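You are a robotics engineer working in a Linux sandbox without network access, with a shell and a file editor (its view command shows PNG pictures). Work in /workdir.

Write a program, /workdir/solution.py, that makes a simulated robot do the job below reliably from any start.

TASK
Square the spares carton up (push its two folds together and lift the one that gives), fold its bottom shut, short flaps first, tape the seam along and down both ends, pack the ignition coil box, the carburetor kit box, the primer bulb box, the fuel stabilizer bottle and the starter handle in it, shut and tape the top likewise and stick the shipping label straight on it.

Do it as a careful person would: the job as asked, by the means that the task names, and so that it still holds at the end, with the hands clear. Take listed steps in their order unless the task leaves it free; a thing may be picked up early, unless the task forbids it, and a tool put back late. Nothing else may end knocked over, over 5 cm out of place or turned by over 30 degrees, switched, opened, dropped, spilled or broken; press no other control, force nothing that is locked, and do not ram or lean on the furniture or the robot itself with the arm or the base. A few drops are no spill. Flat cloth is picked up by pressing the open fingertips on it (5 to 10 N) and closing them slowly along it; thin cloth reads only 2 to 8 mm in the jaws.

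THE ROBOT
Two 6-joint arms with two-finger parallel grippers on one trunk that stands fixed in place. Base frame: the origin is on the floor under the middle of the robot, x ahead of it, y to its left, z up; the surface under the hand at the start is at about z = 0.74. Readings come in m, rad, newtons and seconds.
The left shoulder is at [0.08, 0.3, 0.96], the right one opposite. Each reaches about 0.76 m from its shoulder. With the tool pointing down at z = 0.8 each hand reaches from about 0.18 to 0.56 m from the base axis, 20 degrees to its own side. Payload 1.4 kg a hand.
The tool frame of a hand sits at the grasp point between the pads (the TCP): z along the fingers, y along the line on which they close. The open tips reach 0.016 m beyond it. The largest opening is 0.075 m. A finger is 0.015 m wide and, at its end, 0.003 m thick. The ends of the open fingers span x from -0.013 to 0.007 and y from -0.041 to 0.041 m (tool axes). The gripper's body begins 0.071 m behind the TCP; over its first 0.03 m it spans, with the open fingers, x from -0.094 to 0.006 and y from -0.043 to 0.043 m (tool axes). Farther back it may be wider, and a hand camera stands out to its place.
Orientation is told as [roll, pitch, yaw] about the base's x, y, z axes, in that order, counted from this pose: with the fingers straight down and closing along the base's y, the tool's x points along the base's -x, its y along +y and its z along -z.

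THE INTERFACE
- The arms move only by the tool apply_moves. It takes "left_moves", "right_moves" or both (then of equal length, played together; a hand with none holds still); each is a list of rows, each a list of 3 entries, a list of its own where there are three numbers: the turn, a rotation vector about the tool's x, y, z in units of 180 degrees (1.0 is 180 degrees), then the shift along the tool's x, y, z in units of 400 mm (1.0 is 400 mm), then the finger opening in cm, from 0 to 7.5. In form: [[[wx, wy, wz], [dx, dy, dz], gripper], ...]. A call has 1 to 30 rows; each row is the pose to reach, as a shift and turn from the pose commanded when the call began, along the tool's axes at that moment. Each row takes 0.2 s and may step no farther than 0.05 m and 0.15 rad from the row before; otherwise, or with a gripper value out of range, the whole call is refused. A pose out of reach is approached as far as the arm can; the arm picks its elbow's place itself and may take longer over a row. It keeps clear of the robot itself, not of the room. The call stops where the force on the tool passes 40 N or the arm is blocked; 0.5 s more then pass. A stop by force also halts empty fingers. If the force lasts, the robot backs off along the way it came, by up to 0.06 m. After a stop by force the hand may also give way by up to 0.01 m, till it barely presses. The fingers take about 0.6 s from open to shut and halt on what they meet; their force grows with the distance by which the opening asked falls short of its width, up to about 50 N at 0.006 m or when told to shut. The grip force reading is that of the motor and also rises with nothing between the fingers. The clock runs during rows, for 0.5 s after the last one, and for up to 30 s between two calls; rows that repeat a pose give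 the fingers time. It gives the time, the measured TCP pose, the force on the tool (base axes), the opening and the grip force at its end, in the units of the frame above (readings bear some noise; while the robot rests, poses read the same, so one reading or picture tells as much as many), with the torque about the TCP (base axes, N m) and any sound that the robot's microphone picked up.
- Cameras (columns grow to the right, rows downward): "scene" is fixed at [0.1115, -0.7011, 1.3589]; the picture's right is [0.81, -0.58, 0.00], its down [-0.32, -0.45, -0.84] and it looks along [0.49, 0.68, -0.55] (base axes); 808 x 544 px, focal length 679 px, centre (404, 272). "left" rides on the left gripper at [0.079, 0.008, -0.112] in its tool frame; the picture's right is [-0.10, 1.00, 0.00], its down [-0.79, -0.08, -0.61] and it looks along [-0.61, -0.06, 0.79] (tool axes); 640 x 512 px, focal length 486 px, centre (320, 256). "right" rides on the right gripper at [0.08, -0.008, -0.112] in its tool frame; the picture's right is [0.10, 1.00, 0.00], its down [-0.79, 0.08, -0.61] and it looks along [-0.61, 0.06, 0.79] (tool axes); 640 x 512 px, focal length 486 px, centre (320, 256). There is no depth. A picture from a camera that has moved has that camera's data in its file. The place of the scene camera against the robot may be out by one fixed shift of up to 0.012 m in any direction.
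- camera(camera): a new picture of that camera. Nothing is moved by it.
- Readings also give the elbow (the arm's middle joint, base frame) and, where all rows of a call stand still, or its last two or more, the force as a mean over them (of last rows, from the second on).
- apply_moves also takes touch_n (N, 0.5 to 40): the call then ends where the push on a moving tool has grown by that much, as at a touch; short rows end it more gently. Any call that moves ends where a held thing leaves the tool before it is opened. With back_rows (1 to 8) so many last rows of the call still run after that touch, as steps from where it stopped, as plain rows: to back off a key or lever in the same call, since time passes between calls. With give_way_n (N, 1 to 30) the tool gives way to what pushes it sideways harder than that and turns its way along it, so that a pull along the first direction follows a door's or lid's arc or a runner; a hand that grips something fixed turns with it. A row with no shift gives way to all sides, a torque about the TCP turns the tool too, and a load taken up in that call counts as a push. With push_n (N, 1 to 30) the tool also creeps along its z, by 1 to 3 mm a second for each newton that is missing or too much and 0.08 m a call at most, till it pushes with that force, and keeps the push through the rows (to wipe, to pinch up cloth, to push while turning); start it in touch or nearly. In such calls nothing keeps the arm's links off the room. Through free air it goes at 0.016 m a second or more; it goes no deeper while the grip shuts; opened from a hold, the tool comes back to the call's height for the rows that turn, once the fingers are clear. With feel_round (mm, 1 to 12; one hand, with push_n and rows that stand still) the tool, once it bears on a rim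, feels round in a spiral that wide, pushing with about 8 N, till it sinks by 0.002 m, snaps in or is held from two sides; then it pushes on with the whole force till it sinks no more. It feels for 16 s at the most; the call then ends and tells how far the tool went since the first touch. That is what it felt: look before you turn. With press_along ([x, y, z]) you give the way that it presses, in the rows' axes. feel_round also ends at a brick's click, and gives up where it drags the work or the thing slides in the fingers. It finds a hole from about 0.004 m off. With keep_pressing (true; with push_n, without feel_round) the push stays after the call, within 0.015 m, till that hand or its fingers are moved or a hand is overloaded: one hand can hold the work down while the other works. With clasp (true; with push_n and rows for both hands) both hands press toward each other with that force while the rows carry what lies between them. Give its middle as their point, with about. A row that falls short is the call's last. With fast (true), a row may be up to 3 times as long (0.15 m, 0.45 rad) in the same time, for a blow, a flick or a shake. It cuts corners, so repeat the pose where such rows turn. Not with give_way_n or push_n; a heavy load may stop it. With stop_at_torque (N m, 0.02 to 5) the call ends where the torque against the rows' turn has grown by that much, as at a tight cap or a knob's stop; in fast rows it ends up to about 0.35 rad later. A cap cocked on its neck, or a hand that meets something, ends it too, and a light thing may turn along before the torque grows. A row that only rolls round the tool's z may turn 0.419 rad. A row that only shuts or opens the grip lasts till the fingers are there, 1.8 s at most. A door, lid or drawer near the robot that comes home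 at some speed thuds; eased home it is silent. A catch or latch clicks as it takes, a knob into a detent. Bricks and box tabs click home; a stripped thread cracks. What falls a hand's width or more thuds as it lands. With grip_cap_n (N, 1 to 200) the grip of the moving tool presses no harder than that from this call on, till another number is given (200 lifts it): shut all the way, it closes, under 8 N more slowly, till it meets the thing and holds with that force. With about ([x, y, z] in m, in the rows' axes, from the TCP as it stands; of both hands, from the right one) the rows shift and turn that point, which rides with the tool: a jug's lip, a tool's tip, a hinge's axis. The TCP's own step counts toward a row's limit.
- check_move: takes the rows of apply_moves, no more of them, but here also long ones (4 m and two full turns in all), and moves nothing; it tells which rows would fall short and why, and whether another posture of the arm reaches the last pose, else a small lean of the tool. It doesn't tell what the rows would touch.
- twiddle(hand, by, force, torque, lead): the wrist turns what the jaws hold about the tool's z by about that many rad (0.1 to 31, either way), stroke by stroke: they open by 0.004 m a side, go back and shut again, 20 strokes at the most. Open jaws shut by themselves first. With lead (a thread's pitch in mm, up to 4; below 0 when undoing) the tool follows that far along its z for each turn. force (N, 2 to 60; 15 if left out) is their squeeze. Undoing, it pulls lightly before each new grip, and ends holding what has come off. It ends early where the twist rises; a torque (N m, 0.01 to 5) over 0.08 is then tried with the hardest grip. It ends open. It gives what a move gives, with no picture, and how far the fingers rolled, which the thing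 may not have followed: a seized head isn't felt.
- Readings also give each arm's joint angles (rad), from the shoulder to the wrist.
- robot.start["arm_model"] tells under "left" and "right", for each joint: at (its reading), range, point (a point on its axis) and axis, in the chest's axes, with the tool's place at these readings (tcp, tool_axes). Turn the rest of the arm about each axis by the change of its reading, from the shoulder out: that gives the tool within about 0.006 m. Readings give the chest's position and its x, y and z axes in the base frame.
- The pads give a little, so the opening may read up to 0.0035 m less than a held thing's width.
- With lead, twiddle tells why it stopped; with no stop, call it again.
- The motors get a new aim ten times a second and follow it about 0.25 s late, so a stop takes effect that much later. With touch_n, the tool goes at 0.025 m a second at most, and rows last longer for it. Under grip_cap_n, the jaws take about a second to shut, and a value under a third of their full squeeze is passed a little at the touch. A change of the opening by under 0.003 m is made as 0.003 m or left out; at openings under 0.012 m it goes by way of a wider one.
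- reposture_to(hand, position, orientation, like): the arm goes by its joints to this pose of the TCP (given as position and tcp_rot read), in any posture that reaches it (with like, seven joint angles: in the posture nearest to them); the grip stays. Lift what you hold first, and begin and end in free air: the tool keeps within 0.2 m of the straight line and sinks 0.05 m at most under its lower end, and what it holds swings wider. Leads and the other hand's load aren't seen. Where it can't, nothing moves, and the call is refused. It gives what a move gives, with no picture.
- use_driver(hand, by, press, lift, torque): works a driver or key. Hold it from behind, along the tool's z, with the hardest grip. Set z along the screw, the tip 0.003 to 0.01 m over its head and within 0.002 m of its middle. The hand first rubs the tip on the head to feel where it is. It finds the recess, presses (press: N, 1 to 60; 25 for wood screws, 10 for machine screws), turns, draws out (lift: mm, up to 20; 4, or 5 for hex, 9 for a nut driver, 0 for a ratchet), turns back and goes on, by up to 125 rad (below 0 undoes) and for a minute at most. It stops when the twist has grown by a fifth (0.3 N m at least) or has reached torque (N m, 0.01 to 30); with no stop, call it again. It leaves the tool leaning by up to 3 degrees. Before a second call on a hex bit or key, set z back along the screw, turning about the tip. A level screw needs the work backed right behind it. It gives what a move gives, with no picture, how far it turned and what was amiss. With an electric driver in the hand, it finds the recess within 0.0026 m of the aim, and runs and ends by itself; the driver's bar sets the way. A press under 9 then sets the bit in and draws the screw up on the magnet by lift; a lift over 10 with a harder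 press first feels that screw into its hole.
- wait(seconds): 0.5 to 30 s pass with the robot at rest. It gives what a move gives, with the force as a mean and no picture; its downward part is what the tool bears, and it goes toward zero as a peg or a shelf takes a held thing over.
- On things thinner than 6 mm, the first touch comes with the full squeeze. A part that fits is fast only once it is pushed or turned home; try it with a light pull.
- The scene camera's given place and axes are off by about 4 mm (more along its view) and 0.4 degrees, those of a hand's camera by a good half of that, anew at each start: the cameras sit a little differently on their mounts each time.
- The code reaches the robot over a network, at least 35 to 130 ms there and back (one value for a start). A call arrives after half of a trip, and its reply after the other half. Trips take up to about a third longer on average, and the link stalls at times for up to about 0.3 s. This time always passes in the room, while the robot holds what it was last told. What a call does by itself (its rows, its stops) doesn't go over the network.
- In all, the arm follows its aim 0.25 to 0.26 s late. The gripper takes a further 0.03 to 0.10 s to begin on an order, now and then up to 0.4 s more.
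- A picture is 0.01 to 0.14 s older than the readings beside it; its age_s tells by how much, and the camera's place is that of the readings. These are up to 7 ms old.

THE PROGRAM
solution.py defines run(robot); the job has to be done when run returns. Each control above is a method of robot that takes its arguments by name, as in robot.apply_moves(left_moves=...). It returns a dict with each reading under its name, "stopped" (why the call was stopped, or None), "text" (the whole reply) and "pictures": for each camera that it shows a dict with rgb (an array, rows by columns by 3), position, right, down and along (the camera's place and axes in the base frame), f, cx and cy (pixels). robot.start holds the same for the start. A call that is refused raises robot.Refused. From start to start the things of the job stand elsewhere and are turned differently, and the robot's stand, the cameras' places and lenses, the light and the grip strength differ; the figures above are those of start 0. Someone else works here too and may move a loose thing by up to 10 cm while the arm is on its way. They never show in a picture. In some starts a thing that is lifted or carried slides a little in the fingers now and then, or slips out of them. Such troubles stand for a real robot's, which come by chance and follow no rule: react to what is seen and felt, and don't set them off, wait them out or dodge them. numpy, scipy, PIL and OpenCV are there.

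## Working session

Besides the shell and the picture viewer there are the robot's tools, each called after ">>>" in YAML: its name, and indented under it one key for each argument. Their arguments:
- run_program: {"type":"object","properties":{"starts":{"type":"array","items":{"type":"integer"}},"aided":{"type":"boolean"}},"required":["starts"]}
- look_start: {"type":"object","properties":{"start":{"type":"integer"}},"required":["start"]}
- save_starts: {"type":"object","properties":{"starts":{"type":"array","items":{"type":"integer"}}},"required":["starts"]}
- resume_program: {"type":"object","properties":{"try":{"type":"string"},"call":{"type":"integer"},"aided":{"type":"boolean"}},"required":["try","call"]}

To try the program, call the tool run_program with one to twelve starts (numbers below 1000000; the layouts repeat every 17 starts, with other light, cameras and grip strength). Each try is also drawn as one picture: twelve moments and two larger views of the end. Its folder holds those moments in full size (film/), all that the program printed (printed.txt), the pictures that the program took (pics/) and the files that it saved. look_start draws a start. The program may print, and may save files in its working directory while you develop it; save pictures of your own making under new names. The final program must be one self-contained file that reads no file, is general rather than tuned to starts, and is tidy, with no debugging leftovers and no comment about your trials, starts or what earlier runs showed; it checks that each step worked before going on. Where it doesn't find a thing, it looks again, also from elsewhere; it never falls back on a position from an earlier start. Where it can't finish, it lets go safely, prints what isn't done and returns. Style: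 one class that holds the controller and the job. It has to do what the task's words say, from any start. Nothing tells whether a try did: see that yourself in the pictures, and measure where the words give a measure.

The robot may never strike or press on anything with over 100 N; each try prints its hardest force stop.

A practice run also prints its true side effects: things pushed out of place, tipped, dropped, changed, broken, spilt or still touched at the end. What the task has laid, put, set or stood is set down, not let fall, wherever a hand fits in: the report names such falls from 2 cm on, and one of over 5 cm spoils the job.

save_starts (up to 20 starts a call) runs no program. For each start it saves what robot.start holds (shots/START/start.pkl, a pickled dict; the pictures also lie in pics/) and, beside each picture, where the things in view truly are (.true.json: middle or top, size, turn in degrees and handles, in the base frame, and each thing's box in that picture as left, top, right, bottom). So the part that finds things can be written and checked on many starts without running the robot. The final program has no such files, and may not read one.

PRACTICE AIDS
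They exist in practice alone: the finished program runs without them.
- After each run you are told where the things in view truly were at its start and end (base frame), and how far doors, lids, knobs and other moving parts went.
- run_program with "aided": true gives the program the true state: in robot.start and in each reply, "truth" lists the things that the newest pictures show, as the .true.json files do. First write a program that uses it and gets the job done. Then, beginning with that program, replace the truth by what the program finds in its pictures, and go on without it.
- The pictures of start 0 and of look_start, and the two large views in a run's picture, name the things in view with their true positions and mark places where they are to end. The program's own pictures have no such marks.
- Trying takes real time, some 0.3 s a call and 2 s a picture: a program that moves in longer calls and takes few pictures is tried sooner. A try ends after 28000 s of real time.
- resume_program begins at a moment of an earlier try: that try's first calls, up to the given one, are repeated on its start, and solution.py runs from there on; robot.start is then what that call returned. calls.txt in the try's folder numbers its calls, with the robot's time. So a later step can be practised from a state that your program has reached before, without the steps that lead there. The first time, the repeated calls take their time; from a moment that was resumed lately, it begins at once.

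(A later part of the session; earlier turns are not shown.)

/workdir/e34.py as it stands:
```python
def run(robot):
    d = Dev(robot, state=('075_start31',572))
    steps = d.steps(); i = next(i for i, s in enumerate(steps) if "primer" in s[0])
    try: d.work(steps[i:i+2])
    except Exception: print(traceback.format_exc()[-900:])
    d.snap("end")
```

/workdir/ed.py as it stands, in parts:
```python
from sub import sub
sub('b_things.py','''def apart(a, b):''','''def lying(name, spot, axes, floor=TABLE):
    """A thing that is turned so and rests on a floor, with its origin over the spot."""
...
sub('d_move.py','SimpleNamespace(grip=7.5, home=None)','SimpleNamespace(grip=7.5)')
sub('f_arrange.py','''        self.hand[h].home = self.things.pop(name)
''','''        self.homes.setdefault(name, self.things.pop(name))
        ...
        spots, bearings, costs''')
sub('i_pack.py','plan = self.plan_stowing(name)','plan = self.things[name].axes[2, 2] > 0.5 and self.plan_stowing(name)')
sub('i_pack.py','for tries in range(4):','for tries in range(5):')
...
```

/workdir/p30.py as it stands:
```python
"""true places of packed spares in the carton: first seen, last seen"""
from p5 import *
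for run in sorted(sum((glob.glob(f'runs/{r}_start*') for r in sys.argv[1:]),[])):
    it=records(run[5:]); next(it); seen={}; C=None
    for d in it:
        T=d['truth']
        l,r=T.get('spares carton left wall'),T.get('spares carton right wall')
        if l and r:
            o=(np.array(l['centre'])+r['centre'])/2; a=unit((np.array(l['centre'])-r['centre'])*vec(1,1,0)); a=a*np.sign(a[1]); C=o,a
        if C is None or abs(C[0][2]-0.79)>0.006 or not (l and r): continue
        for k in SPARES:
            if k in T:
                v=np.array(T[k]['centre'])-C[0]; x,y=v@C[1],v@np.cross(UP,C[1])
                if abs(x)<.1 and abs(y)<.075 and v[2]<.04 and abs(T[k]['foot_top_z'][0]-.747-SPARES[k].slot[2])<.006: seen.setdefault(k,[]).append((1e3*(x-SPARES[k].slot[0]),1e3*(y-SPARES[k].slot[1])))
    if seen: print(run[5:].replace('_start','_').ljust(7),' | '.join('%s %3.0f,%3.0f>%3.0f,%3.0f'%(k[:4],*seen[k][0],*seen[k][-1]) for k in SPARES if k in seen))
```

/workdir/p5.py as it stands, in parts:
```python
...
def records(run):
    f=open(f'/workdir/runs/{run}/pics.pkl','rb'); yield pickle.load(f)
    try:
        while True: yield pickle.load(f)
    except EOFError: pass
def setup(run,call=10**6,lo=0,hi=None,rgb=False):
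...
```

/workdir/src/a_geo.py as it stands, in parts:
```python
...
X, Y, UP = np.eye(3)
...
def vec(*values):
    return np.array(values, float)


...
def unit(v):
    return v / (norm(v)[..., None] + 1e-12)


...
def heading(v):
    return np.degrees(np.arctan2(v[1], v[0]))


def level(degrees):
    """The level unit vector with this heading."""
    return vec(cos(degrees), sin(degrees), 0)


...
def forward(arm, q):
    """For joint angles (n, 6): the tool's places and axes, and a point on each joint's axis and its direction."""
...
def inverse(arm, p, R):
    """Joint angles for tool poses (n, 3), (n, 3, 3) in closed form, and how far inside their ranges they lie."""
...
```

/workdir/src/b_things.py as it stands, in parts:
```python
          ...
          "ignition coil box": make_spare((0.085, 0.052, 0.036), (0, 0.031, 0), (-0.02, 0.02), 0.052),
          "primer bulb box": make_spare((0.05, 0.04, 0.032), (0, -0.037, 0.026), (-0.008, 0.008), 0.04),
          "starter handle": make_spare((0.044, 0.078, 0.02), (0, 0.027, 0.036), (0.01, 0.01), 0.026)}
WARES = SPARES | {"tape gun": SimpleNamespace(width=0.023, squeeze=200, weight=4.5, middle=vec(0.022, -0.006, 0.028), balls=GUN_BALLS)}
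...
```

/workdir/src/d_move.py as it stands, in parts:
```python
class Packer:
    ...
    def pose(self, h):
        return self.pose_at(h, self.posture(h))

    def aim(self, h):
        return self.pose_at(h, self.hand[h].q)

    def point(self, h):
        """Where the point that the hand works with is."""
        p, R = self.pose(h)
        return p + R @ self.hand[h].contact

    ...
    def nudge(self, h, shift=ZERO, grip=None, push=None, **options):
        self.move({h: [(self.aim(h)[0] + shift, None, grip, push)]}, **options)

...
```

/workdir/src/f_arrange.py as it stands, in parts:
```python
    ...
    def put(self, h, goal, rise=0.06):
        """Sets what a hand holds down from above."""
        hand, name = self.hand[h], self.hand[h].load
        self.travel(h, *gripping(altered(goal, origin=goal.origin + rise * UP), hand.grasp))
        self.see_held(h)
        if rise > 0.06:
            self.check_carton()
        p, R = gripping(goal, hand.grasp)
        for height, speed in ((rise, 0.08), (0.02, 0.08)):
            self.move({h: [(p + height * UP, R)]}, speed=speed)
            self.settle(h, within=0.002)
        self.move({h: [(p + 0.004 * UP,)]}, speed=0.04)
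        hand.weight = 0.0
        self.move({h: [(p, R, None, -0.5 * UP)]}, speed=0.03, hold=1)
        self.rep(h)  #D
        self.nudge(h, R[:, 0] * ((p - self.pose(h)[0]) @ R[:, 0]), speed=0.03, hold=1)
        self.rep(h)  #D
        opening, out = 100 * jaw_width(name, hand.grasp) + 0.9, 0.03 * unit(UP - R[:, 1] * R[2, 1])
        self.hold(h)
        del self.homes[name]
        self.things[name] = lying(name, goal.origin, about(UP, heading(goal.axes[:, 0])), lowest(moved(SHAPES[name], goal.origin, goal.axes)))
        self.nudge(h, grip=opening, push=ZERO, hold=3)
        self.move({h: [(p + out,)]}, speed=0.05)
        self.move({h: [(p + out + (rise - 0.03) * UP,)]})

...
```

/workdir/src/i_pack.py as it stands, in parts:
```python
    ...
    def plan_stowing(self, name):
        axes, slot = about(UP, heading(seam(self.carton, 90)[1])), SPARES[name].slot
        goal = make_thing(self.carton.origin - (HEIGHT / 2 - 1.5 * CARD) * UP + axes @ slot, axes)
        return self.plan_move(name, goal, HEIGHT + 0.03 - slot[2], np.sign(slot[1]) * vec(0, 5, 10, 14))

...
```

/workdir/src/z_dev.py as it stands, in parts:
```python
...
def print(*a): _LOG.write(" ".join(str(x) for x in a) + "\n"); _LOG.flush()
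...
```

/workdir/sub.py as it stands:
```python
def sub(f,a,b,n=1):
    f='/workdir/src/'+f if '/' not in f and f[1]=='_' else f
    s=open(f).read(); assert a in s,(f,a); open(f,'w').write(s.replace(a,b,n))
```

```bash
cd /workdir; grep -v "sweep" runs/080_start31/log.txt | cut -c1-150 | head -50; python3 p30.py 080
```

```text
   move plan primer  left 0.0 0.0 -5.0 0.0 -14.0 0.0 0.89
   approach primer  -10 -1 mm 1.9 deg -> -6 11 mm 1.2 deg dz -11 0.98 45 [np.float64(0.44), np.float64(0.98)]
   find primer  #578 -11 -1 mm 0.0 deg 0.97 34 | -11 -1 mm -0.2 deg 0.97 34
   grip primer  0.0312 11.4
Trouble: the primer bulb box wasn't gripped as it should be
    at take:1346 < transfer:1403 < pack:2076 < attempt:2215 #587
== trouble #588 at [ 0.406 -0.006  0.79 ] x -91.7 z [-0. -0.  1.] skew 88 bot [? ? ? ?] top [? -43 ? -44]
   find carton #596 -12 2 -0 mm 0.1 deg sk 88/88 0.94 279
   find primer  #599 2 -5 mm 0.6 deg 0.92 39
   approach primer  2 -5 mm 0.6 deg -> 2 -11 mm -0.7 deg dz 26 1.0 62 []
   grip primer  0.0312 13.5
   held primer  #609 [0.0004 0.001  3.3389] 0.92
   held primer  #611 [ 0.001  -0.0001  2.4094] 0.97
  #617 t=1006.4 l pt [0.441 0.491 0.767] e [-0.9 -2.2  1.1] deg [-0.7  0.3 -0.2] F [-0.8, -0.8, 2.0] w 0.0308 13.6
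  #618 t=1007.4 l pt [0.442 0.494 0.767] e [-0.6 -1.2  0.9] deg [-0.7  0.5 -0. ] F [-0.5, -0.7, 1.0] w 0.0312 13.8
   find primer  #624 -12 -1 mm -0.5 deg 1.00 32 | -12 -1 mm -0.3 deg 1.00 33
   move plan primer  left 0.0 0.0 -5.0 0.0 -14.0 0.0 0.85
   approach primer  -12 -1 mm -0.5 deg -> -13 -5 mm -0.5 deg dz 5 1.0 62 [np.float64(0.48), np.float64(1.0)]
   grip primer  0.039 13.3
   held primer  #637 [0.0033 0.0005 0.1961] 0.97
   held primer  #639 [0.0003 0.0006 0.6841] 0.18
  #650 t=1045.0 l pt [ 0.427 -0.005  0.791] e [-0.6 -1.4  0.8] deg [-0.3  0.2 -0.2] F [-1.0, 0.0, 2.2] w 0.039 13.3
  #651 t=1046.0 l pt [ 0.428 -0.004  0.792] e [ 0.  -2.4  1.8] deg [-0.4  0.2 -0.1] F [-0.1, -1.1, 1.6] w 0.039 12.9
== packed #656 at [ 0.406 -0.006  0.79 ] x -91.7 z [ 0. -0.  1.] skew 88 bot [90 ? ? ?] top [0 -43 0 -44]
  #656 t=1049.9 l pt [ 0.414 -0.005  0.878] e [ -6.7  -2.3 -11.3] deg [ 0.8  1.4 -0.4] F [0.0, -1.2, -0.1] w 0.0488 0.0
  #656 t=1049.9 r pt [ 0.272 -0.45   1.034] e [-0.2 -1.1 -3.2] deg [ 0.2  0.2 -0.4] F [0.0, -0.6, -0.5] w 0.0 42.2
   find carton #661 -12 3 -0 mm -0.1 deg sk 87/88 0.94 275
MARK packing the primer bulb box call 661 t 1054.8 cpu 4
   move plan starter left 180.0 180.0 -10.0 0.01 14.0 7.0 0.93
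   approach starter -17 3 mm -0.0 deg -> -13 0 mm -0.9 deg dz -2 0.98 62 [np.float64(0.74), np.float64(0.83)]
   grip starter 0.0277 14.5
   held starter #671 [-0.002   0.0027  0.0551] 0.98
   held starter #673 [ 0.004   0.0011 -9.1487] 0.81
  #686 t=1087.1 l pt [ 0.366 -0.011  0.813] e [-1.8 -0.3 12.6] deg [-0.2 -0.1 -0. ] F [0.8, -0.5, 8.2] w 0.0277 12.9
  #687 t=1088.1 l pt [ 0.367 -0.01   0.814] e [-0.7 -2.8 14. ] deg [-0.7 -0.6  0. ] F [0.8, -0.4, 6.3] w 0.0277 12.5
== packed #692 at [ 0.406 -0.006  0.79 ] x -91.7 z [ 0. -0.  1.] skew 88 bot [? ? 90 ?] top [0 -43 0 -44]
  #692 t=1092.0 l pt [ 0.373 -0.01   0.89 ] e [-2.2  0.2 -0.1] deg [ 0.1  0.2 -0.1] F [-0.5, 0.2, -0.9] w 0.0355 0.1
  #692 t=1092.0 r pt [ 0.271 -0.452  1.038] e [-1.2 -2.9  1.3] deg [-0.2  0.  -0. ] F [0.0, 1.1, 0.4] w 0.0 41.4
   find carton #697 -11 3 -0 mm 0.3 deg sk 88/88 0.92 287
MARK packing the starter handle call 697 t 1097.7 cpu 5
== end #700 at [ 0.406 -0.006  0.79 ] x -91.7 z [-0. -0.  1.] skew 88 bot [? ? ? ?] top [? -43 ? -44]
080_31  carb   1,  6>  1,  6 | fuel  -4,  0> -5,  0 | igni  -2, -1> -2, -1 | prim  -6, 12> -9,  9 | star   8, -1>  8, -1
```

```bash
cd /workdir; python3 - <<'E'
from sub import sub
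sub('f_arrange.py','''0.03 * unit(UP - R[:, 1] * R[2, 1])''','''0.03 * unit(UP - R[:, 1] * R[2, 1] * (abs(R[2, 1]) > 0.5))''')
sub('f_arrange.py','''        self.nudge(h, R[:, 0] * ((p - self.pose(h)[0]) @ R[:, 0]), speed=0.03, hold=1)
''','''        along = level(heading(R[:, 0]))
        self.nudge(h, along * ((p + R @ hand.contact - self.point(h)) @ along), speed=0.03, hold=1)
''')
E
ls runs/080_start31/*.jpg; python3 mont.py v/a.png 3 0.8 runs/080_start31/s*_packed_left.jpg; python3 - <<'E'
from p5 import *
for c in (649,651,652,653,654):
    P,_=setup('080_start31',c,lo=10**6); h=P.hand['left']; print(c,P.aim('left')[0],h.q.round(2),h.trim.round(3),inverse(P.arm['left'],*forward(P.arm['left'],h.q)[:2])[1])
print(P.arm['left'].range.T)
E
```

```text
runs/080_start31/s14_trouble_scene.jpg
runs/080_start31/s15_packed_left.jpg
runs/080_start31/s15_packed_scene.jpg
runs/080_start31/s16_packed_left.jpg
runs/080_start31/s16_packed_scene.jpg
runs/080_start31/s17_end_scene.jpg
649 [0.4243 0.0014 0.8095] [ 0.79  0.8   1.41  0.7   1.67 -0.83] [ 0.008  0.013 -0.001  0.006  0.     0.001] [0.7193]
651 [0.4244 0.0027 0.8054] [ 0.79  0.8   1.42  0.68  1.67 -0.84] [ 0.008  0.013 -0.001  0.006  0.     0.001] [0.7328]
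652 [0.4244 0.0028 0.8054] [ 0.79  0.8   1.42  0.68  1.67 -0.84] [ 0.008  0.013 -0.001  0.006  0.     0.001] [0.7328]
653 [0.417  0.0016 0.8346] [ 0.8   0.74  1.4   0.76  1.68 -0.82] [ 0.008  0.013 -0.001  0.006  0.     0.001] [0.7129]
654 [0.417  0.0016 0.9046] [ 0.8   0.68  1.23  1.    1.68 -0.82] [ 0.008  0.013 -0.001  0.006  0.     0.001] [0.527]
[[-2.5831 -1.5359  0.0349 -1.5359  0.0349 -2.0595]
 [ 3.0194  2.0595  3.0543  1.5359  3.1067  2.0595]]
```

View /workdir/v/a.png

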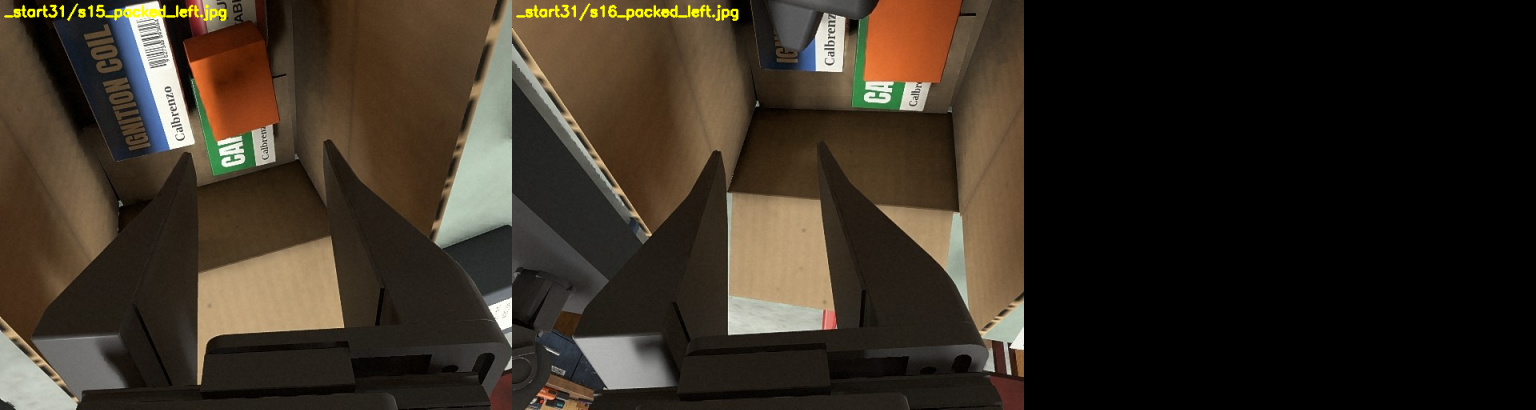

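```bash
cd /workdir; python3 - <<'E'
from sub import sub
sub('b_things.py','(0, -0.037, 0.026)','(0, -0.039, 0.026)')
sub('b_things.py','(0, 0.027, 0.036)','(0, 0.029, 0.036)')
sub('i_pack.py','vec(0, 5, 10, 14)','vec(0, 5, 10, 14, 17)')
E
python3 - <<'E'
from p5 import *
it=records('074_start14'); next(it)
for d in it:
    if d['n']>915 and d['n']<1030 and 'shipping label' in d['truth']: t=d['truth']['shipping label']; print(d['n'],d['source'],t['centre'],t['yaw'],t.get('foot_top_z'),t['size'],t.get('box') or t.get('picture_box') or list(t)[-1])
E
ls runs/074_start14/*.jpg | tail -8
```

```text
916 scene [0.657, -0.356, 0.815] -82.0 [0.814, 0.816] [0.076, 0.114, 0.0] foot_top_z
920 right [0.657, -0.356, 0.815] -82.0 [0.814, 0.816] [0.076, 0.114, 0.0] foot_top_z
932 left [0.617, -0.361, 0.794] -82.0 [0.74, 0.848] [0.076, 0.114, 0.0] foot_top_z
934 right [0.617, -0.361, 0.794] -82.0 [0.74, 0.848] [0.076, 0.114, 0.0] foot_top_z
935 scene [0.617, -0.361, 0.794] -82.0 [0.74, 0.848] [0.076, 0.114, 0.0] foot_top_z
939 right [0.617, -0.361, 0.794] -82.0 [0.74, 0.848] [0.076, 0.114, 0.0] foot_top_z
941 right [0.617, -0.361, 0.794] -82.0 [0.74, 0.848] [0.076, 0.114, 0.0] foot_top_z
942 scene [0.617, -0.361, 0.794] -82.0 [0.74, 0.848] [0.076, 0.114, 0.0] foot_top_z
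945 right [0.617, -0.361, 0.794] -82.0 [0.74, 0.848] [0.076, 0.114, 0.0] foot_top_z
946 scene [0.617, -0.361, 0.794] -82.0 [0.74, 0.848] [0.076, 0.114, 0.0] foot_top_z
949 right [0.617, -0.361, 0.794] -82.0 [0.74, 0.848] [0.076, 0.114, 0.0] foot_top_z
950 scene [0.617, -0.361, 0.794] -82.0 [0.74, 0.848] [0.076, 0.114, 0.0] foot_top_z
952 right [0.617, -0.361, 0.794] -82.0 [0.74, 0.848] [0.076, 0.114, 0.0] foot_top_z
953 scene [0.617, -0.361, 0.794] -82.0 [0.74, 0.848] [0.076, 0.114, 0.0] foot_top_z
958 left [0.617, -0.361, 0.794] -82.0 [0.74, 0.848] [0.076, 0.114, 0.0] foot_top_z
960 right [0.617, -0.361, 0.794] -82.0 [0.74, 0.848] [0.076, 0.114, 0.0] foot_top_z
961 scene [0.617, -0.361, 0.794] -82.0 [0.74, 0.848] [0.076, 0.114, 0.0] foot_top_z
966 right [0.617, -0.361, 0.794] -82.0 [0.74, 0.848] [0.076, 0.114, 0.0] foot_top_z
968 right [0.617, -0.361, 0.794] -82.0 [0.74, 0.848] [0.076, 0.114, 0.0] foot_top_z
969 scene [0.617, -0.361, 0.794] -82.0 [0.74, 0.848] [0.076, 0.114, 0.0] foot_top_z
972 right [0.617, -0.361, 0.794] -82.0 [0.74, 0.848] [0.076, 0.114, 0.0] foot_top_z
973 scene [0.617, -0.361, 0.794] -82.0 [0.74, 0.848] [0.076, 0.114, 0.0] foot_top_z
976 right [0.617, -0.361, 0.794] -82.0 [0.74, 0.848] [0.076, 0.114, 0.0] foot_top_z
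977 scene [0.617, -0.361, 0.794] -82.0 [0.74, 0.848] [0.076, 0.114, 0.0] foot_top_z
979 right [0.617, -0.361, 0.794] -82.0 [0.74, 0.848] [0.076, 0.114, 0.0] foot_top_z
980 scene [0.617, -0.361, 0.794] -82.0 [0.74, 0.848] [0.076, 0.114, 0.0] foot_top_z
985 left [0.617, -0.361, 0.794] -82.0 [0.74, 0.848] [0.076, 0.114, 0.0] foot_top_z
988 scene [0.617, -0.361, 0.794] -82.0 [0.74, 0.848] [0.076, 0.114, 0.0] foot_top_z
992 right [0.617, -0.361, 0.794] -82.0 [0.74, 0.848] [0.076, 0.114, 0.0] foot_top_z
994 right [0.617, -0.361, 0.794] -82.0 [0.74, 0.848] [0.076, 0.114, 0.0] foot_top_z
995 scene [0.617, -0.361, 0.794] -82.0 [0.74, 0.848] [0.076, 0.114, 0.0] foot_top_z
998 right [0.617, -0.361, 0.794] -82.0 [0.74, 0.848] [0.076, 0.114, 0.0] foot_top_z
999 scene [0.617, -0.361, 0.794] -82.0 [0.74, 0.848] [0.076, 0.114, 0.0] foot_top_z
1001 right [0.617, -0.361, 0.794] -82.0 [0.74, 0.848] [0.076, 0.114, 0.0] foot_top_z
1002 scene [0.617, -0.361, 0.794] -82.0 [0.74, 0.848] [0.076, 0.114, 0.0] foot_top_z
1016 left [0.617, -0.361, 0.794] -82.0 [0.74, 0.848] [0.076, 0.114, 0.0] foot_top_z
1018 right [0.617, -0.361, 0.794] -82.0 [0.74, 0.848] [0.076, 0.114, 0.0] foot_top_z
1019 scene [0.617, -0.361, 0.794] -82.0 [0.74, 0.848] [0.076, 0.114, 0.0] foot_top_z
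1023 right [0.617, -0.361, 0.794] -82.0 [0.74, 0.848] [0.076, 0.114, 0.0] foot_top_z
1025 right [0.617, -0.361, 0.794] -82.0 [0.74, 0.848] [0.076, 0.114, 0.0] foot_top_z
1026 scene [0.617, -0.361, 0.794] -82.0 [0.74, 0.848] [0.076, 0.114, 0.0] foot_top_z
1028 right [0.617, -0.361, 0.794] -82.0 [0.74, 0.848] [0.076, 0.114, 0.0] foot_top_z
1029 scene [0.617, -0.361, 0.794] -82.0 [0.74, 0.848] [0.076, 0.114, 0.0] foot_top_z
runs/074_start14/s28_trouble_scene.jpg
runs/074_start14/s29_trouble_scene.jpg
runs/074_start14/s30_trouble_scene.jpg
runs/074_start14/s31_trouble_scene.jpg
runs/074_start14/s32_trouble_scene.jpg
runs/074_start14/s33_trouble_scene.jpg
runs/074_start14/s34_trouble_scene.jpg
runs/074_start14/s35_end_scene.jpg
```

```bash
cd /workdir && wc src/*.py && cat b2.sh e32.py rs.sh && ls runs | tail -5
```

```text
   212   1371   9306 src/a_geo.py
   215   1605  11392 src/b_things.py
   242   1887  13944 src/c_see.py
   376   2448  20505 src/d_move.py
   280   1966  16809 src/e_look.py
   267   2095  17552 src/f_arrange.py
   104    787   6233 src/f_square.py
   222   1659  13591 src/g_job.py
   140    977   7903 src/h_tape.py
   119    813   7233 src/i_pack.py
    67    255   2664 src/j_run.py
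   113    844   6843 src/z_dev.py
  2357  16707 133975 total
#!/bin/bash
cat src/[a-y]_*.py src/z_dev.py "$@" > solution.py; python3 -m py_compile solution.py
def run(robot):
    d = Dev(robot)
    try: d.work(d.steps())
    except Exception: print(traceback.format_exc()[-900:])
    d.snap("end")
#!/bin/bash
# rs.sh RUN CALL "first step words" N  -> solution.py continues N steps from there
cat > e34.py <<F
def run(robot):
    d = Dev(robot, state=('$1',$2))
    steps = d.steps(); i = next(i for i, s in enumerate(steps) if "$3" in s[0])
    try: $5; d.work(steps[i:i+$4])
    except Exception: print(traceback.format_exc()[-900:])
    d.snap("end")
F
sed -i 's/try: ; /try: /' e34.py; ./b2.sh e34.py
076_start21
077_start21
078_start21
079_start31
080_start31
```

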